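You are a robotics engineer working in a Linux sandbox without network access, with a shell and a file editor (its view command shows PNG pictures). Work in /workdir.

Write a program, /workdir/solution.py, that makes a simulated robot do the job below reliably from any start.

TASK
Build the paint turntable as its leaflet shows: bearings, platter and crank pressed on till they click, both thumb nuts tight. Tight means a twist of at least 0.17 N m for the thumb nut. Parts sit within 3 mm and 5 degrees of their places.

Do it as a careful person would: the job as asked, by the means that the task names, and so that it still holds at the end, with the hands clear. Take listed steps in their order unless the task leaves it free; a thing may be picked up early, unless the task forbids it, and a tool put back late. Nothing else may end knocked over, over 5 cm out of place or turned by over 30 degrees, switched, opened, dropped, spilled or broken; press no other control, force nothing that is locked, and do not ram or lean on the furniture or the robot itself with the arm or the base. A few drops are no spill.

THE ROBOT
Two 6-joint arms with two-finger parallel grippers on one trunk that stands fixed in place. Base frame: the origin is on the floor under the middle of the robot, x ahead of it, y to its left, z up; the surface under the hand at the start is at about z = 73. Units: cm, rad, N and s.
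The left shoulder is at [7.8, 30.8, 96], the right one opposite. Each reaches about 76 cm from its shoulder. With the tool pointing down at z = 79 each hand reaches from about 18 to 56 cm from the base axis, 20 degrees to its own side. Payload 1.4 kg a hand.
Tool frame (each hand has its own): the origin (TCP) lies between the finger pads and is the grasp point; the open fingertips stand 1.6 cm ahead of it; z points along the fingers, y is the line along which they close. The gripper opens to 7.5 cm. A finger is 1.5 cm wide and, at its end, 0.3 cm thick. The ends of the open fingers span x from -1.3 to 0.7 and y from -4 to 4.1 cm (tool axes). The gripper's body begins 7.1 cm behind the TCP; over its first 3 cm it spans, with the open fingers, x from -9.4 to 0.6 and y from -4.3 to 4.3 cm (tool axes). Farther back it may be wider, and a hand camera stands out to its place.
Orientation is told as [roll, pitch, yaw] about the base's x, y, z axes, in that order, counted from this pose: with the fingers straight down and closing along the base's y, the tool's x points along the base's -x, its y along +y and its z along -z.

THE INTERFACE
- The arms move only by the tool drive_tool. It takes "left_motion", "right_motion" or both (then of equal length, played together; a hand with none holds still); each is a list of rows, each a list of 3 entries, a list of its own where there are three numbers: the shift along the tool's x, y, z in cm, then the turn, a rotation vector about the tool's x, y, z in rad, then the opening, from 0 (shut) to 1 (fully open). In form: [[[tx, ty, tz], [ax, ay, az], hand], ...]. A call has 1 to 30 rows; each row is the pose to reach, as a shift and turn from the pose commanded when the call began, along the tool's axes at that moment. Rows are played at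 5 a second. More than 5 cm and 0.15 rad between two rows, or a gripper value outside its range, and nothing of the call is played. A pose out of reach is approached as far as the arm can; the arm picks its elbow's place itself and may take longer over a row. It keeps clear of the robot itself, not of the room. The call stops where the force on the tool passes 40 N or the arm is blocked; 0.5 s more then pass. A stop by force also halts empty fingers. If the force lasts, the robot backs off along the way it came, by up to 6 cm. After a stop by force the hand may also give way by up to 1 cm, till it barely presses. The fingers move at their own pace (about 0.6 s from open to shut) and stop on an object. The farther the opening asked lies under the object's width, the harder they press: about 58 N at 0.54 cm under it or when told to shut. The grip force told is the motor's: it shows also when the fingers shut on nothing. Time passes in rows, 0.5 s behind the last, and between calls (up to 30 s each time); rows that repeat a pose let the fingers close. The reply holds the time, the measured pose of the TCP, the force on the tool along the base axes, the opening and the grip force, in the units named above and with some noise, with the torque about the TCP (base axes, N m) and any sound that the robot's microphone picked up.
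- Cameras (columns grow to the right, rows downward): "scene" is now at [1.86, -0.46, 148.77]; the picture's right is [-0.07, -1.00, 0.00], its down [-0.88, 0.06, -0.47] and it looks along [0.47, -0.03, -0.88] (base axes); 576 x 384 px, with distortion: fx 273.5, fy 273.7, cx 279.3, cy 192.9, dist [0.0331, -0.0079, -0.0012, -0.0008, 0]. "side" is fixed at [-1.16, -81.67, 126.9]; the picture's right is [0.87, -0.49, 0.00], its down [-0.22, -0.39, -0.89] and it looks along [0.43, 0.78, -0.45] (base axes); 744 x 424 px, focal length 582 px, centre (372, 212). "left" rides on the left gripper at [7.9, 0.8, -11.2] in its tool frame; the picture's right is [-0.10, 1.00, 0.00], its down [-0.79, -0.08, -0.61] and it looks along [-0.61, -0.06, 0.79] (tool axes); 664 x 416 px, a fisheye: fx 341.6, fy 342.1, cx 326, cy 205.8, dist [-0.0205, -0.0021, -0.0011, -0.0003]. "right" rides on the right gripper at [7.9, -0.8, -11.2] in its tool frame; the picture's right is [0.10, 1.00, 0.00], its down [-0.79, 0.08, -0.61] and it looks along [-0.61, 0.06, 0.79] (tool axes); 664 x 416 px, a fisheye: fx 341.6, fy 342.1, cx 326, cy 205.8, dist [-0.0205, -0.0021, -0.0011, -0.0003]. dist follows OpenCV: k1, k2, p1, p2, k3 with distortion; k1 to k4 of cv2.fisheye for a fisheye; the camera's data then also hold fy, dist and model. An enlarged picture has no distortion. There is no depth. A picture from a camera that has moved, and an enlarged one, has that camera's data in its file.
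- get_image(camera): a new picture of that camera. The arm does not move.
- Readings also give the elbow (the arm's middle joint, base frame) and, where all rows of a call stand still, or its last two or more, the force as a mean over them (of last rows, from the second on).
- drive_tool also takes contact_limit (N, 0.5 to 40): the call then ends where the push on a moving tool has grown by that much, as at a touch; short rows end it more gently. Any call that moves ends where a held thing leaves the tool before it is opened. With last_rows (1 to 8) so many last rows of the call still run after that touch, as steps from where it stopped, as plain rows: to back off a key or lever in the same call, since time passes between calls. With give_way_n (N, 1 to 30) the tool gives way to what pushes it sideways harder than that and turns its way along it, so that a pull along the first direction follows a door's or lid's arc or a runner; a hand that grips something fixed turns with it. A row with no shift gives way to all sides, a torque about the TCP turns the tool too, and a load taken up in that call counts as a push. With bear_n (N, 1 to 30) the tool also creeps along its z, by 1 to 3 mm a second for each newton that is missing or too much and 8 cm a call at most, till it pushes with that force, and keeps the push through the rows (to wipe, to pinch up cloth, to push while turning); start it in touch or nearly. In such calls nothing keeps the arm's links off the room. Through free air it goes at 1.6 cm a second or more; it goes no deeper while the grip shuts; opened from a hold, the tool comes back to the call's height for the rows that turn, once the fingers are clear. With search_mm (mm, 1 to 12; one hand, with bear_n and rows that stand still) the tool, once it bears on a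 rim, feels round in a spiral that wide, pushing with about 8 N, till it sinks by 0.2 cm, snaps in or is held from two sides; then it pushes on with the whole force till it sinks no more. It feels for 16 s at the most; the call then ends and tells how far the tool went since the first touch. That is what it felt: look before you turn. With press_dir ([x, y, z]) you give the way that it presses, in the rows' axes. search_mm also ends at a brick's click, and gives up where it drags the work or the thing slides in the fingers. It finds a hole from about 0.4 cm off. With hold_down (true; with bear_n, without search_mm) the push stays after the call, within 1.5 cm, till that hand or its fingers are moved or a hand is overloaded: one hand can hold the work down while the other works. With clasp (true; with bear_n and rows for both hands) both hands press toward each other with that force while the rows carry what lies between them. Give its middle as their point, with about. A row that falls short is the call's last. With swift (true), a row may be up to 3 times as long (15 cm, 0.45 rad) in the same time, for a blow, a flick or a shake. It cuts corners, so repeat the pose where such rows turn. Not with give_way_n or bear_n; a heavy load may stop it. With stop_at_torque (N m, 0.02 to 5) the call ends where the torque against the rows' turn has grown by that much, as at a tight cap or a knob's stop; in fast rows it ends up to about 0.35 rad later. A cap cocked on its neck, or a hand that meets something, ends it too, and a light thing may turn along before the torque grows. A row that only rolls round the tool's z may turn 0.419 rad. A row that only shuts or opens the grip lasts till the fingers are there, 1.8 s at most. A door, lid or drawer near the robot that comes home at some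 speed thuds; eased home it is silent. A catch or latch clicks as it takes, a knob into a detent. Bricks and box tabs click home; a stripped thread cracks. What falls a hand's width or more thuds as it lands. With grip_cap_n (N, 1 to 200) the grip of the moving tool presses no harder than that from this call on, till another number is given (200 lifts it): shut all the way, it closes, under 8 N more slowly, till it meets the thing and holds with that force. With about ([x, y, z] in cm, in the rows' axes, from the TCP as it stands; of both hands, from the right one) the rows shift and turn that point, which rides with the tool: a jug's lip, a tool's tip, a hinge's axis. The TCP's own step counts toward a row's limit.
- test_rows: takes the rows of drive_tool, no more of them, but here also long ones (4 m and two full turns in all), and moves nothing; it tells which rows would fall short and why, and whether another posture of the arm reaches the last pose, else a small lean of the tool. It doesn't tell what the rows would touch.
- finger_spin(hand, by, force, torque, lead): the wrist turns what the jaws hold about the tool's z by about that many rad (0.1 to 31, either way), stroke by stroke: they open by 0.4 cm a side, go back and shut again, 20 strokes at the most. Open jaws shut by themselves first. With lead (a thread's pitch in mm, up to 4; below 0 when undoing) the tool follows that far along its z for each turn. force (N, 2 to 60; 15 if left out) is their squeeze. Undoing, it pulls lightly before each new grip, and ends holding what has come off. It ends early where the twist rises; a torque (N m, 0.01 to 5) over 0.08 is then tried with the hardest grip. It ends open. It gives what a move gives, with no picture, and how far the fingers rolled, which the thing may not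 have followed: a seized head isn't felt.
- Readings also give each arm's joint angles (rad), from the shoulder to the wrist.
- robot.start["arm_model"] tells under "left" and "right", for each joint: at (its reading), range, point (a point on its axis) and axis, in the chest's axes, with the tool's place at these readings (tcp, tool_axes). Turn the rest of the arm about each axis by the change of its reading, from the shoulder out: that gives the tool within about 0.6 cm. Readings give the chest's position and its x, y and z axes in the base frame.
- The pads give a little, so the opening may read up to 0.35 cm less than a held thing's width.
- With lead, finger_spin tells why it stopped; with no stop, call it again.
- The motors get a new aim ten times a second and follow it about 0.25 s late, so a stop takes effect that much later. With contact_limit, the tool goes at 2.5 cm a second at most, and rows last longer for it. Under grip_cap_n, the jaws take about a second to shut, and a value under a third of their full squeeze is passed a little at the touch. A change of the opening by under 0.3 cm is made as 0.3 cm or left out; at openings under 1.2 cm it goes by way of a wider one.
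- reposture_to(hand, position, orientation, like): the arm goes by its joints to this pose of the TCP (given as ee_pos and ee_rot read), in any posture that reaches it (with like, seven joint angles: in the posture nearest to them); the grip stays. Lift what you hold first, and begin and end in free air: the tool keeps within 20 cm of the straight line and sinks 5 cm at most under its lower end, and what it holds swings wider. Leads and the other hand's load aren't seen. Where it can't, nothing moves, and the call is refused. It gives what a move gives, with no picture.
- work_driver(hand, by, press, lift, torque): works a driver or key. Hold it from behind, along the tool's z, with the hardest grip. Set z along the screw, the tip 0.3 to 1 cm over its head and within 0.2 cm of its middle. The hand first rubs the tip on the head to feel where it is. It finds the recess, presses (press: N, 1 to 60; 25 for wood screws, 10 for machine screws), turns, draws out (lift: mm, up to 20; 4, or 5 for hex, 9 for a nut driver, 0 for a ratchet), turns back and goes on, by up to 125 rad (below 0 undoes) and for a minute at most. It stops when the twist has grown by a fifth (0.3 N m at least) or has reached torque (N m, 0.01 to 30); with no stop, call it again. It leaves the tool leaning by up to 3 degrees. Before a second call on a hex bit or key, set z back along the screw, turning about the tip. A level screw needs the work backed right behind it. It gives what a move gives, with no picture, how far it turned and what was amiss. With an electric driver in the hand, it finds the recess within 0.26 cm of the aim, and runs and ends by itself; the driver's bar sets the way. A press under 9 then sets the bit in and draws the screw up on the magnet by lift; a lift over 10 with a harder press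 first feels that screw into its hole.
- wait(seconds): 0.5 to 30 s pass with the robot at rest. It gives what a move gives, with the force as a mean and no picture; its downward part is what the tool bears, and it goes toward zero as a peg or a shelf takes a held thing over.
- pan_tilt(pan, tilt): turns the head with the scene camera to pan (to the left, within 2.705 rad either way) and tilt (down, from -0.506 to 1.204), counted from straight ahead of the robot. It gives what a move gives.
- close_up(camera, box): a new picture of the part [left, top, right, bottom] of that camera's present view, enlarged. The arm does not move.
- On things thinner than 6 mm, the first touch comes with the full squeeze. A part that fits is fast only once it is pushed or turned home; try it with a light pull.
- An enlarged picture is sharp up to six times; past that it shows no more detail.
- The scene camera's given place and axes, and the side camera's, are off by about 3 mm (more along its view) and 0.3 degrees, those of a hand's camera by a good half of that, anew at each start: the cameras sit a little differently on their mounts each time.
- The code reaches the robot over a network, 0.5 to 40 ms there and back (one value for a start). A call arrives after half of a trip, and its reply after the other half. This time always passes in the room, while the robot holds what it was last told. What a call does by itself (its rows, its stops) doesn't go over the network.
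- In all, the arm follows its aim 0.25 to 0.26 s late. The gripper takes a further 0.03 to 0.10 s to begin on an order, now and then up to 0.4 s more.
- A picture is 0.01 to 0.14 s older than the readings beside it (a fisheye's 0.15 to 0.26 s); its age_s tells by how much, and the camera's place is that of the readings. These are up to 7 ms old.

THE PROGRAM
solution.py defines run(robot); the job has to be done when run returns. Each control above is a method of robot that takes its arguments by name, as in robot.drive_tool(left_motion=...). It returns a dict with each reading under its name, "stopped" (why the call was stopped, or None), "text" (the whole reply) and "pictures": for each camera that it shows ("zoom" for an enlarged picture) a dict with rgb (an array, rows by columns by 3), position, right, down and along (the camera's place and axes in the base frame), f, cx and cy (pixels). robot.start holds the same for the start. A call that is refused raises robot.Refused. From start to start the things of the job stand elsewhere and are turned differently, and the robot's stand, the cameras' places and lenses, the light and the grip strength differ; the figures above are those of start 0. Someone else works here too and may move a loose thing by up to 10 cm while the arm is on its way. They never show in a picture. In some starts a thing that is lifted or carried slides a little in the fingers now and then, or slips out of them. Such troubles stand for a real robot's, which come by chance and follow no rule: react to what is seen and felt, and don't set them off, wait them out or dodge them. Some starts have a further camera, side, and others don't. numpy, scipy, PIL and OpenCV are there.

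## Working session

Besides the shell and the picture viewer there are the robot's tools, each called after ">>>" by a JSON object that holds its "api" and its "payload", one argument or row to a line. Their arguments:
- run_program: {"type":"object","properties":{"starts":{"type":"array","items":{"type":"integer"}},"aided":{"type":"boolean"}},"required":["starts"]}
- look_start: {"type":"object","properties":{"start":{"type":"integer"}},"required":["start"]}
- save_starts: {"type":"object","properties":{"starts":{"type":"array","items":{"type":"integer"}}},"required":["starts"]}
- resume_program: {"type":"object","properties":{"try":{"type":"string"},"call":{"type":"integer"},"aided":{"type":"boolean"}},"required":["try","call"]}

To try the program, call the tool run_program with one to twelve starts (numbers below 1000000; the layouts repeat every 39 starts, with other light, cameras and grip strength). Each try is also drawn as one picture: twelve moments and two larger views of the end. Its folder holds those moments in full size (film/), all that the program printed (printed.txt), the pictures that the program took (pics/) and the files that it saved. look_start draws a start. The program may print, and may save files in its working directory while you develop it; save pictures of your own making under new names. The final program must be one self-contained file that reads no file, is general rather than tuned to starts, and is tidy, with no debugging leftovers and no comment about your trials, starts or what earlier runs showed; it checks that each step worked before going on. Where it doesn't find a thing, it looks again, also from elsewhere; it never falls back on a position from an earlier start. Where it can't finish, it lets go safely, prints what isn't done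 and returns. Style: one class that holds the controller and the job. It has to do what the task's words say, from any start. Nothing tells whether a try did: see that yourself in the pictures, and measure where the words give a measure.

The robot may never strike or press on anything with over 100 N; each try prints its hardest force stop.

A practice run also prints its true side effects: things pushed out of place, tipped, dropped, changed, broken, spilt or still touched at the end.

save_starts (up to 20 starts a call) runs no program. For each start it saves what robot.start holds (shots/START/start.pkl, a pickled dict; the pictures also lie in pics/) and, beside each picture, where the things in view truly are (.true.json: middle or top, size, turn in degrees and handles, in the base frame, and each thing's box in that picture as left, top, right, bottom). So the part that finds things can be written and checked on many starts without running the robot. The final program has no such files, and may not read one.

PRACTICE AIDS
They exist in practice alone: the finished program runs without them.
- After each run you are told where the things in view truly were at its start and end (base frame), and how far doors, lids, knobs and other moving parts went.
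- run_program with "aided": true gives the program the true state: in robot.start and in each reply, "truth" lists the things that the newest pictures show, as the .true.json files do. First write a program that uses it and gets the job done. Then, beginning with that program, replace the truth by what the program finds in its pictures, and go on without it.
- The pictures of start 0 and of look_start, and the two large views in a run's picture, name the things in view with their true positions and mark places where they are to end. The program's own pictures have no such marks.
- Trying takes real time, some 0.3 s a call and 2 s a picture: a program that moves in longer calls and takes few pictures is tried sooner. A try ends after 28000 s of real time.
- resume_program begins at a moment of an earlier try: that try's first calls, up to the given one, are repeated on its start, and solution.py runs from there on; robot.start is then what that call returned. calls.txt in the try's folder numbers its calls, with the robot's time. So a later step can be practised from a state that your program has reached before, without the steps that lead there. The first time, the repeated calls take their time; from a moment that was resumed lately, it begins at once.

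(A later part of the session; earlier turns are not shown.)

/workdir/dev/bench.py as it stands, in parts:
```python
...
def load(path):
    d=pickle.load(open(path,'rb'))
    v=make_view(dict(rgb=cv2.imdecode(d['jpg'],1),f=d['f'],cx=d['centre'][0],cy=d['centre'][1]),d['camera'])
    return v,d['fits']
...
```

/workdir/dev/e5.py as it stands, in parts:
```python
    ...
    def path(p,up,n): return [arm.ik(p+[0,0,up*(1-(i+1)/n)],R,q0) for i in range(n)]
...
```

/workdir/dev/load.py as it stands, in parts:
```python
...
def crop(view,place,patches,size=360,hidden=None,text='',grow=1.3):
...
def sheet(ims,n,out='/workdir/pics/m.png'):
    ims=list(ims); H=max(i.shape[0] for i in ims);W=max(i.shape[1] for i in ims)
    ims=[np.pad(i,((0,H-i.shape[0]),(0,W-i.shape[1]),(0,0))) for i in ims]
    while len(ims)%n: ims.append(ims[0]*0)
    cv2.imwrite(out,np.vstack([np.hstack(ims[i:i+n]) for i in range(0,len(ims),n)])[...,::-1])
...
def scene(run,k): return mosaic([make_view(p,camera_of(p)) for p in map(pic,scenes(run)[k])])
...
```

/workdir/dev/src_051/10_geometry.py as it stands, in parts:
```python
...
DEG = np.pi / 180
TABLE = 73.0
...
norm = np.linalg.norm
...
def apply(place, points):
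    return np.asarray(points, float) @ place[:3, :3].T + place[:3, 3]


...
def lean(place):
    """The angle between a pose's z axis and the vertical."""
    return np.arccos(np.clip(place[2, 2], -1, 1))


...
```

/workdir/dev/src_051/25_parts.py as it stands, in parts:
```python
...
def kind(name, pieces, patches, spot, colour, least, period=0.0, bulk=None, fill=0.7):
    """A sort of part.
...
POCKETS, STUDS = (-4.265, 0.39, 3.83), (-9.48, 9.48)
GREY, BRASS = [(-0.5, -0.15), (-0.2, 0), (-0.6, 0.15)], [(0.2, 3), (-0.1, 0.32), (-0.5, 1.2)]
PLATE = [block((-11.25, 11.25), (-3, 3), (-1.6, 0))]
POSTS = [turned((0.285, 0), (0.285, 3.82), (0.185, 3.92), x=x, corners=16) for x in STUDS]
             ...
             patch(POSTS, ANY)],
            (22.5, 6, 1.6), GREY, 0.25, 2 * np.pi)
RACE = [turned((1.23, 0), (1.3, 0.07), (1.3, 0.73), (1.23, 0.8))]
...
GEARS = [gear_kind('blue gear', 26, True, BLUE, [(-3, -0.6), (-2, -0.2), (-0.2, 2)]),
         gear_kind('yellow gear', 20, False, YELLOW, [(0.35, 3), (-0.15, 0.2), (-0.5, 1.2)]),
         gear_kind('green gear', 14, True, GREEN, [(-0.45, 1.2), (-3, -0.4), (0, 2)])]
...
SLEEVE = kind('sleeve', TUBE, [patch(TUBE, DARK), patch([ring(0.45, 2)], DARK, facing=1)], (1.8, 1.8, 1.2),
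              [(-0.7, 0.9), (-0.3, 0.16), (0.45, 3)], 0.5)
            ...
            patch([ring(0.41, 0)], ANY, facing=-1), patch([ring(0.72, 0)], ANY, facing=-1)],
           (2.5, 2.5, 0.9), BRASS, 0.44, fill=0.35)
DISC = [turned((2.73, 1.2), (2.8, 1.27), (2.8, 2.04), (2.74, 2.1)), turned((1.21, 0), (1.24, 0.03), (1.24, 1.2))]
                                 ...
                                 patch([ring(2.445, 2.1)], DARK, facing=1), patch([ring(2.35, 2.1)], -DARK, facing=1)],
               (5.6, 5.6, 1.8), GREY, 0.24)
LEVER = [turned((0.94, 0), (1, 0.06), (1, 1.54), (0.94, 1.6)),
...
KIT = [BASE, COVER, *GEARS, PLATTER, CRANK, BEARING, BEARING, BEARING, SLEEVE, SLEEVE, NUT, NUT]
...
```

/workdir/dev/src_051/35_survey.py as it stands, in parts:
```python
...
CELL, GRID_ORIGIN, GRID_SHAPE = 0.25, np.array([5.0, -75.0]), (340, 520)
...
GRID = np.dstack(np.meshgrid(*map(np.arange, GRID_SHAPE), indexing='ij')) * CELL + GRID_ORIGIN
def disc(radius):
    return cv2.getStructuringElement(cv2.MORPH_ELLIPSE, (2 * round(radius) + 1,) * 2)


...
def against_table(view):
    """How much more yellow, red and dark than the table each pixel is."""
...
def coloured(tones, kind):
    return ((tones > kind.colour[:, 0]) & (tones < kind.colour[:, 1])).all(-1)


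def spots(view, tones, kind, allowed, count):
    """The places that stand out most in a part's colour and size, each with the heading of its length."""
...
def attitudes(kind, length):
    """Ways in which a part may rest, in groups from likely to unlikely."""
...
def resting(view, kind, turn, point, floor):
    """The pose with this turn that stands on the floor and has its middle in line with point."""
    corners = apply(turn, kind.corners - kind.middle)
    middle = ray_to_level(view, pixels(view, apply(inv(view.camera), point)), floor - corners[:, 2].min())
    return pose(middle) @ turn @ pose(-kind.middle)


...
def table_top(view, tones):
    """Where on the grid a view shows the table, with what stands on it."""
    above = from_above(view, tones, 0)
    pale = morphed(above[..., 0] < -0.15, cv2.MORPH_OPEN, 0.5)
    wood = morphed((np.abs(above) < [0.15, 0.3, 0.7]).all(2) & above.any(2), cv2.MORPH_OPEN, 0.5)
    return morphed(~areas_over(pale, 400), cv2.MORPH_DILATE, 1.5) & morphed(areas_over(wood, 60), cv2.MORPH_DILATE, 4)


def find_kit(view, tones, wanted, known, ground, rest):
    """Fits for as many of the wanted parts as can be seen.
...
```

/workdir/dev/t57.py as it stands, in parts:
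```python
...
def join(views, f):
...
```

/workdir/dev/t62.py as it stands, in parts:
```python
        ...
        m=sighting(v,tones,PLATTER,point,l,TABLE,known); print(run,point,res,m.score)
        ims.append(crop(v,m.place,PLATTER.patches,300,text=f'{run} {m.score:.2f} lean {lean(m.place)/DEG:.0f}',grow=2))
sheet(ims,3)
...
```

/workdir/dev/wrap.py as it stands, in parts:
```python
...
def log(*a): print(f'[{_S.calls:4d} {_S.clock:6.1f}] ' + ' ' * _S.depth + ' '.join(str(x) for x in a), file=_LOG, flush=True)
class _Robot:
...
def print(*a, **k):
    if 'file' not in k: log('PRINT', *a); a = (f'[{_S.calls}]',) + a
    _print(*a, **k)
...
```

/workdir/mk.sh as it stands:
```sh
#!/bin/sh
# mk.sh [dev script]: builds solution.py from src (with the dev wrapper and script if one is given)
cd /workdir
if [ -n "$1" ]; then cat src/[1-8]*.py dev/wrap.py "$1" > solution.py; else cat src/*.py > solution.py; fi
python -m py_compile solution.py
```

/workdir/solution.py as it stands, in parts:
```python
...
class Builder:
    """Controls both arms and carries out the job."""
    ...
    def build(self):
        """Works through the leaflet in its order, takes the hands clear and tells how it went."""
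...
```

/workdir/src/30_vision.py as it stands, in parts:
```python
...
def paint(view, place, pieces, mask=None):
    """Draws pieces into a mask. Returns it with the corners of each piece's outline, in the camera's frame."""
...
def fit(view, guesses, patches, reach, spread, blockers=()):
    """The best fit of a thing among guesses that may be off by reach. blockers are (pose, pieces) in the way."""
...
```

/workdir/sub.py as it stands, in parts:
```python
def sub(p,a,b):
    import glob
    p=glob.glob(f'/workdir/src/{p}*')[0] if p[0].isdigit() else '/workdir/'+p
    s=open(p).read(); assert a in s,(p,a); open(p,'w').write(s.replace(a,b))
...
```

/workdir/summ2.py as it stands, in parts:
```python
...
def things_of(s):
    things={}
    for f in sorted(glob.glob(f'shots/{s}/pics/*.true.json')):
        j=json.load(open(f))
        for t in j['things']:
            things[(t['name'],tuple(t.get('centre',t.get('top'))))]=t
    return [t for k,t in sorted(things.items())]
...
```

```bash
cd /workdir && cat > _e.py <<'EOF'
from sub import *
sub('25', """GREY, BRASS = [(-0.5, -0.15), (-0.2, 0), (-0.6, 0.15)], [(0.2, 3), (-0.1, 0.32), (-0.5, 1.2)]
""", "")
sub('25', """            (22.5, 6, 1.6), GREY, 0.25, 2 * np.pi)""", """            (22.5, 6, 1.6), [(-0.5, -0.15), (-0.2, 0), (-0.6, 0.15)], 0.25, 2 * np.pi)""")
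sub('25', """           (2.5, 2.5, 0.9), BRASS, 0.44, fill=0.35)""", """           (2.5, 2.5, 0.9), [(0.2, 3), (-0.1, 0.32), (-0.5, 1.2)], 0.46, fill=0.35)""")
sub('25', """               (5.6, 5.6, 1.8), GREY, 0.24)""", """               (5.6, 5.6, 1.8), [(-0.5, -0.14), (-0.3, 0), (-0.6, 0.15)], 0.24)""")
EOF
python _e.py && grep -n "GREY\|BRASS" src/*; cat src/10_geometry.py | sed -n 24,190p
cat > dev/t64.py <<'EOF'
# survey over all recorded first scenes: what is wrong or missing, and the lowest true scores
exec(open('/workdir/dev/load.py').read())
NAME={'base':'turntable base','cover':'clear cover','bearing':'ball bearing','sleeve':'spacer sleeve','platter':'white platter','crank':'red crank'}
runs=[os.path.basename(r) for r in sorted(glob.glob('/workdir/runs/04[0-5]_start*')+glob.glob('/workdir/runs/05[1-9]_start*')) if '109' not in r][int(sys.argv[1])::2]
_s=sighting; log=[]
def sighting(view,tones,kind,*a):
    m=_s(view,tones,kind,*a); log.append(m); return m
S={}
for run in runs:
    s=int(run.split('start')[1]); v=scene(run,0); tones=against_table(v); T=things_of(s%39); log.clear()
    found=find_kit(v,tones,KIT,[],np.zeros(GRID_SHAPE),1.2); bad=[]; want=list(KIT)
    for m in found:
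        k=m.kind; want.remove(k); p=apply(m.place,k.middle); t=min([t for t in T if t['name']==NAME.get(k.name,k.name)],key=lambda t:norm(p[:2]-t['centre'][:2]))
        sc=[x.score for x in log if x.place is m.place][0]
        if norm(p[:2]-t['centre'][:2])>1.5 or abs(lean(m.place)/DEG-t['tilt'])>13: bad.append('%s(%.1f,%d/%d,%.2f)'%(k.name[:3],norm(p[:2]-t['centre'][:2]),lean(m.place)/DEG,t['tilt'],sc))
        else: S.setdefault(k.name,[]).append(sc)
    if bad or want: print(s,s%39,' '.join(bad),'missing',[k.name for k in want],flush=True)
for k in S: print(k,np.percentile(S[k],[0,3,10,50]))
EOF
(timeout 570 python dev/t64.py 0 > dev/a.txt 2>&1 & timeout 570 python dev/t64.py 1 > dev/b.txt 2>&1; wait); cat dev/a.txt dev/b.txt
```

```text
# ---------------------------------------------------------------- poses

def pose(shift=(0, 0, 0), turn=(0, 0, 0)):
    """The pose with this origin and this rotation vector."""
    result = np.eye(4)
    result[:3, :3] = cv2.Rodrigues(np.asarray(turn, float))[0]
    result[:3, 3] = shift
    return result


def spin(angle):
    return pose(turn=(0, 0, angle))


def lifted(place, height):
    return pose((0, 0, height)) @ place


def twist(place):
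    """Origin and rotation vector of a pose, as six numbers."""
    return np.r_[place[:3, 3], Rotation.from_matrix(place[:3, :3]).as_rotvec()]


def apply(place, points):
    return np.asarray(points, float) @ place[:3, :3].T + place[:3, 3]


def carried(places, points):
    """The same points in each of an array of poses."""
    places = places.astype(np.float32)
    return points.astype(np.float32) @ places[:, :3, :3].transpose(0, 2, 1) + places[:, None, :3, 3]


def heading(place):
    return np.arctan2(place[1, 0], place[0, 0])


def lean(place):
    """The angle between a pose's z axis and the vertical."""
    return np.arccos(np.clip(place[2, 2], -1, 1))


def wrap(angle, period=2 * np.pi):
    return (angle + period / 2) % period - period / 2


def level(place):
    """A pose set upright where it is."""
    return pose(place[:3, 3]) @ spin(heading(place))


def swung(place):
    """A pose with the same origin and z axis, but not turned about that axis."""
    axis = np.cross(UP, place[:3, 2]) + [1e-12, 0, 0]
    return pose(place[:3, 3], axis / norm(axis) * lean(place))


def between(first, last, count):
    """Poses along the straight line and the shortest turn from one pose to another."""
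    shift, turn = last[:3, 3] - first[:3, 3], twist(inv(first) @ last)[3:]
    return np.array([pose(share * shift) @ first @ pose(turn=share * turn) for share in np.linspace(0, 1, count)])


def tool_pose(point, yaw, tilt):
    """Fingers down, then tipped forward by tilt about their closing line, then turned by yaw."""
    return pose(point) @ spin(yaw) @ pose(turn=(0, np.pi - tilt, 0))


# ---------------------------------------------------------------- the arms' kinematics

def forward(arm, angles):
    """Tool poses and Jacobians for one set of joint angles or an array of them."""
    angles = np.asarray(angles, float)
    link = np.broadcast_to(pose(arm.origin), angles.shape[:-1] + (4, 4))
    axes, points = [], []
    for joint in range(6):
        axes.append(link[..., :3, :3] @ arm.axes[joint])
        points.append(link[..., :3, :3] @ arm.points[joint] + link[..., :3, 3])
        angle = (angles[..., joint] - arm.zero[joint])[..., None, None]
        screw = arm.screws[joint]
        link = link @ (np.eye(4) + np.sin(angle) * screw + (1 - np.cos(angle)) * (screw @ screw))
    tool = link @ arm.tool
    axes, points = np.stack(axes, -1), np.stack(points, -1)
    return tool, np.concatenate([np.cross(axes, tool[..., :3, 3:] - points, axis=-2), axes], -2)


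def solve_joints(arm, tools, guess=None, offset=0):
    """Joint readings for an array of tool poses, and how far each set stays inside the joints' ranges.

    offset is what the true angles exceed the readings by.
    """
    tools = np.asarray(tools).reshape(-1, 4, 4)
    if guess is None:
        wrist = tools[:, :3, 3] - 24 * tools[:, :3, 2] - arm.points[0]
        bearing = np.arctan2(wrist[:, 1], wrist[:, 0])
        yaw = np.arctan2(-tools[:, 0, 1], tools[:, 1, 1])
        angles = np.tile([0, 0.7, 1.7, 0.6, np.pi / 2, 0], (len(tools), 1))
        angles[:, 0] = bearing * arm.axes[0, 2]
        angles[:, 5] = wrap(yaw - bearing) * -arm.axes[0, 2]
    else:
        angles = np.broadcast_to(guess, (len(tools), 6)).copy()
    for _ in range(25):
        now, jacobian = forward(arm, angles + offset)
        turn = Rotation.from_matrix(tools[:, :3, :3] @ now[:, :3, :3].transpose(0, 2, 1)).as_rotvec()
        error = np.c_[tools[:, :3, 3] - now[:, :3, 3], turn]
        if np.abs(error).max() < 1e-5:
            break
        step = np.linalg.solve(jacobian, error[..., None])[..., 0]
        angles += step / np.maximum(1, np.abs(step).max(1, keepdims=True) / 0.35)
        angles[:, 2] = np.maximum(angles[:, 2], 0.3)
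    room = np.minimum(angles - arm.limits[:, 0], arm.limits[:, 1] - angles).min(1)
    return angles, np.where(np.abs(error).max(1) < 1e-3, room, -1)


def nearest_joints(arm, tool, guess):
    """The readings within the joints' ranges that come nearest to a pose; its tilt gives way before the pads' place."""
    def misses(angles):
        return twist(inv(tool @ pose(PAD)) @ forward(arm, angles + arm.offset)[0] @ pose(PAD)) * [1, 1, 1, 2, 2, 2]

    low, high = arm.limits.T
    return least_squares(misses, np.clip(guess, low + 1e-4, high - 1e-4), bounds=(low, high)).x


def make_arm(name, start):
    """The kinematic model and the controller's state of one arm."""
    model, chest = start['arm_model'][name], np.array(start['chest position'])
    axes = np.array(model['axis'])[JOINTS]
    axes /= norm(axes, axis=1, keepdims=True)
    points = np.array(model['point'])[JOINTS] + chest
    screws = np.zeros((6, 4, 4))
    screws[:, :3, :3] = np.cross(np.eye(3), axes[:, None])
    screws[:, :3, 3] = np.cross(points, axes)
    tool = pose(np.array(model['tcp']) + chest, Rotation.from_matrix(np.array(model['tool_axes']).T).as_rotvec())
    limits = np.array(model['range'])[JOINTS] + [0.01, -0.01]
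    stops = limits.copy()
    limits[2, 0], stops[2, 0] = 0.42, 0.33  # the elbow is never stretched quite straight
    zero = np.array(model['at'])[JOINTS]
    return SimpleNamespace(
        name=name, axes=axes, points=points, screws=screws, tool=tool, limits=limits, stops=stops, zero=zero,
        read=zero.copy(), aim=zero.copy(),  # the joints' last readings and last command
        origin=np.zeros(3), offset=np.zeros(6), mount=None,  # the calibration of the arm and of its camera
        sag=np.zeros(6), friction=np.array([0.42, 1.35, 0.9, 0.7, 0.7, 0.6]) * DEG,  # how far the joints trail
        breakaway=np.array([0.8, 2.0, 1.4, 1.15, 1.15, 0.9]) * DEG,  # the least pulse that moves them
        opening=7.5, width=7.5, squeeze=FULL_GRIP,  # the fingers' command, reading and force cap
        held=None, grip=None, span=None, clarity=1.0,  # the held part, its pose in the tool, width and last score
        berth=0.0)  # extra room to leave to the robot's own platform


def joint_offsets(arm, seen, prior, doubt):
    """The offsets that make (readings, pose in the tool's frame) of a level thing agree, and that thing's pose.

    doubt is how far the thing may lie from its prior pose.
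    """
    def placed(values):
        return pose(values[6:9]) @ prior @ spin(values[9])

    def misses(values):
        views = [twist(inv(placed(values)) @ forward(arm, read + values[:6])[0] @ local) for read, local in seen]
        return np.r_[(np.array(views) / [0.2, 0.2, 0.2, 0.012, 0.007, 0.007]).ravel(),
                     values / ([2.5 * DEG] * 6 + [doubt, doubt, 0.25, 0.008])]

    values = least_squares(misses, np.r_[arm.offset, 0, 0, 0, 0], loss='soft_l1', f_scale=2).x
    return values[:6], placed(values)
24 24  missing ['yellow gear']
55 16  missing ['bearing']
25 25  missing ['yellow gear']
39 0  missing ['bearing']
42 3  missing ['bearing', 'sleeve']
65 26  missing ['sleeve']
103 25 pla(1.0,179/0,0.50) missing []
133 16  missing ['bearing']
81 3  missing ['bearing']
base [0.48 0.53 0.55 0.59]
cover [0.41 0.43 0.45 0.5 ]
blue gear [0.55 0.57 0.63 0.69]
yellow gear [0.39 0.43 0.45 0.55]
green gear [0.53 0.54 0.54 0.61]
platter [0.44 0.46 0.48 0.55]
crank [0.59 0.62 0.64 0.68]
bearing [0.37 0.46 0.5  0.61]
sleeve [0.55 0.61 0.64 0.7 ]
thumb nut [0.5  0.54 0.57 0.61]
33 33 yel(0.1,14/29,0.41) missing []
47 8  missing ['yellow gear']
43 4  missing ['bearing']
44 5 pla(1.5,179/4,0.53) missing []
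94 16  missing ['bearing']
69 30  missing ['yellow gear']
78 0  missing ['bearing']
82 4  missing ['bearing']
base [0.53 0.53 0.55 0.59]
cover [0.43 0.44 0.46 0.5 ]
blue gear [0.59 0.63 0.66 0.71]
yellow gear [0.37 0.38 0.44 0.56]
green gear [0.51 0.56 0.59 0.64]
platter [0.44 0.44 0.49 0.55]
crank [0.59 0.6  0.63 0.69]
bearing [0.46 0.48 0.54 0.62]
sleeve [0.56 0.63 0.67 0.73]
thumb nut [0.54 0.56 0.58 0.62]
```

```bash
cd /workdir && cat > dev/t65.py <<'EOF'
exec(open('/workdir/dev/load.py').read())
ims=[]
for run,k,name in (('040_start24',GEARS[1],'yellow'),('041_start25',GEARS[1],'yellow'),('041_start47',GEARS[1],'yellow'),('045_start69',GEARS[1],'yellow'),('042_start42',SLEEVE,'sleeve'),('042_start65',SLEEVE,'sleeve')):
    s=int(run.split('start')[1]); v=scene(run,0); tones=against_table(v)
    found=find_kit(v,tones,KIT[:KIT.index(k)] if k is not SLEEVE else KIT[:10],[],np.zeros(GRID_SHAPE),1.2); known=[(m.place,m.kind.pieces) for m in found]
    allowed = table_top(v, tones) & (np.abs(GRID - [46, -5]) < [31, 55]).all(2)
    hidden=np.zeros(tones.shape[:2],np.uint8)
    for pl,pc in known: paint(v,pl,pc,hidden)
    tt=tones*(1-cv2.dilate(hidden,disc(2))[...,None]); sp=spots(v,tt,k,allowed,12)
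    for t in things_of(s%39):
        if name not in t['name']: continue
        d=[norm(p[:2]-t['centre'][:2]) for p,l in sp]; i=int(np.argmin(d)); point=sp[i][0] if d[i]<2.5 else np.array(t['centre'])
        res=[]
        for turns in attitudes(k,0):
            guesses=[resting(v,k,tn,point,TABLE) for tn in turns]; tip=0.1 if len(turns)>2 else 0.02
            m=fit(v,guesses,k.patches,1.2,[.8,.8,.8,tip,tip,.1],known); inside=paint(v,m.place,k.patches[0].pieces)[0]
            res.append((round(m.score,2),float(round(coloured(tones[inside>0],k).mean(),2)),round(lean(m.place)/DEG)))
        m=sighting(v,tones,k,point,0,TABLE,known); print(run,'tilt',t['tilt'],'rank',i,'d %.1f'%d[i],res,'%.2f'%m.score, np.percentile(tones[inside>0],[10,50,90],axis=0).T.tolist().__repr__() if 0 else '')
        ims.append(crop(v,m.place,k.patches,300,text=f'{run} {m.score:.2f} lean {lean(m.place)/DEG:.0f}',grow=1.6))
sheet(ims,4)
EOF
python dev/t65.py
```

```text
040_start24 tilt 0 rank 0 d 1.1 [(0.35, 0.89, 1), (0.35, 0.9, 84)] 0.35 
041_start25 tilt 0 rank 0 d 0.6 [(0.33, 0.97, 2), (0.29, 0.96, 93)] 0.33 
041_start47 tilt 0 rank 0 d 0.5 [(0.33, 0.97, 14), (0.31, 0.97, 88)] 0.33 
045_start69 tilt 29 rank 0 d 0.7 [(0.34, 0.96, 34), (0.34, 0.99, 147)] 0.34 
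042_start42 tilt 0 rank 1 d 1.2 [(0.62, 0.74, 0), (0.53, 0.71, 91)] 0.62 
042_start42 tilt 0 rank 0 d 1.3 [(0.6, 0.61, 0), (0.62, 0.6, 92)] 0.49 
042_start65 tilt 0 rank 8 d 10.9 [(0.77, 0.65, 0), (0.6, 0.65, 22)] 0.67 
042_start65 tilt 0 rank 2 d 0.8 [(0.77, 0.64, 0), (0.49, 0.6, 22)] 0.68 
```

View /workdir/pics/m.png

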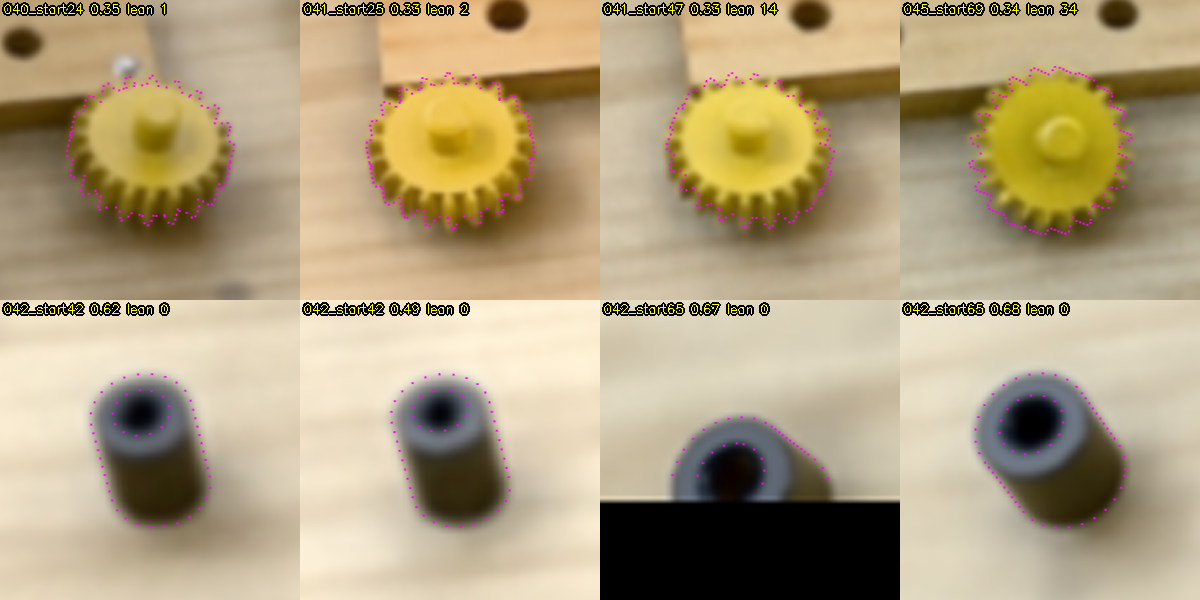

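```bash
cd /workdir && cat > dev/t66.py <<'EOF'
exec(open('/workdir/dev/load.py').read())
runs=[os.path.basename(r) for r in sorted(glob.glob('/workdir/runs/04[0-5]_start*')+glob.glob('/workdir/runs/05[1-9]_start*')) if '109' not in r][int(sys.argv[1])::2]
R=[]
for run in runs:
    s=int(run.split('start')[1]); v=scene(run,0); tones=against_table(v); T=things_of(s%39)
    allowed = table_top(v, tones) & (np.abs(GRID - [46, -5]) < [31, 55]).all(2); row=[s]
    for k in GEARS:
        t=[t for t in T if t['name']==k.name][0]
        ok=allowed&(norm(GRID-t['centre'][:2],axis=2)>4.5)
        c=[(sighting(v,tones,k,p,l,TABLE,[]).score,*p[:2]) for p,l in spots(v,tones,k,ok,5 if k is GEARS[1] else 2)]
        row+=list(max(c+[(0,0,0)]))
    R.append(row)
R=np.array(R)
for j in (1,4,7): print(np.percentile(R[:,j],[50,90,100]), R[np.argsort(-R[:,j])[:3]][:,[0,j,j+1,j+2]].tolist().__repr__() if 0 else R[np.argsort(-R[:,j])[:3]][:,[0,j,j+1,j+2]].ravel())
EOF
(timeout 570 python dev/t66.py 0 > dev/a.txt 2>&1 & timeout 570 python dev/t66.py 1 > dev/b.txt 2>&1; wait); cat dev/a.txt dev/b.txt
```

```text
[0.35 0.38 0.39] [ 92.     0.39  39.5  -47.5   71.     0.38  38.75 -44.75  96.     0.38  38.25 -44.5 ]
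[0.24 0.28 0.32] [ 55.     0.32  25.5  -50.    73.     0.3   26.75 -55.    71.     0.29  22.   -54.75]
[0. 0. 0.] [13.  0.  0.  0. 17.  0.  0.  0. 19.  0.  0.  0.]
[0.35 0.38 0.39] [ 43.     0.39  44.25 -42.25  18.     0.39  39.5  -46.    78.     0.38  33.25 -46.5 ]
[0.23 0.28 0.32] [115.     0.32  26.25 -51.5   89.     0.31  16.75 -52.75  84.     0.29  17.75 -52.25]
[0. 0. 0.] [15.  0.  0.  0. 18.  0.  0.  0. 20.  0.  0.  0.]
```

```bash
cd /workdir && cat > dev/x11.py <<'EOF'
def forced(robot):
    for s in (2, 13, 26, 35):
        st = pickle.load(open(f'/workdir/shots/{s}/start.pkl', 'rb'))
        if norm(np.array(st['left_ee_pos']) - robot.start['left_ee_pos']) + norm(np.array(st['right_ee_pos']) - robot.start['right_ee_pos']) < .3 and np.abs(st['pictures']['scene']['rgb'].mean((0, 1)) - robot.start['pictures']['scene']['rgb'].mean((0, 1))).max() < 1: return True
    return False
def run(robot):
    t0 = time.time()
    try:
        b = Builder(_Robot(robot)); b.by_hand = forced(robot); log('FORCED', b.by_hand); b.build()
    except Exception: log(traceback.format_exc()); raise
    finally: log('real', round(time.time() - t0), 'cpu', round(time.process_time()), 'rss', __import__('resource').getrusage(0).ru_maxrss // 1000)
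EOF
./mk.sh dev/x11.py && cp -r src dev/src_052
```

```text
(no output)
```

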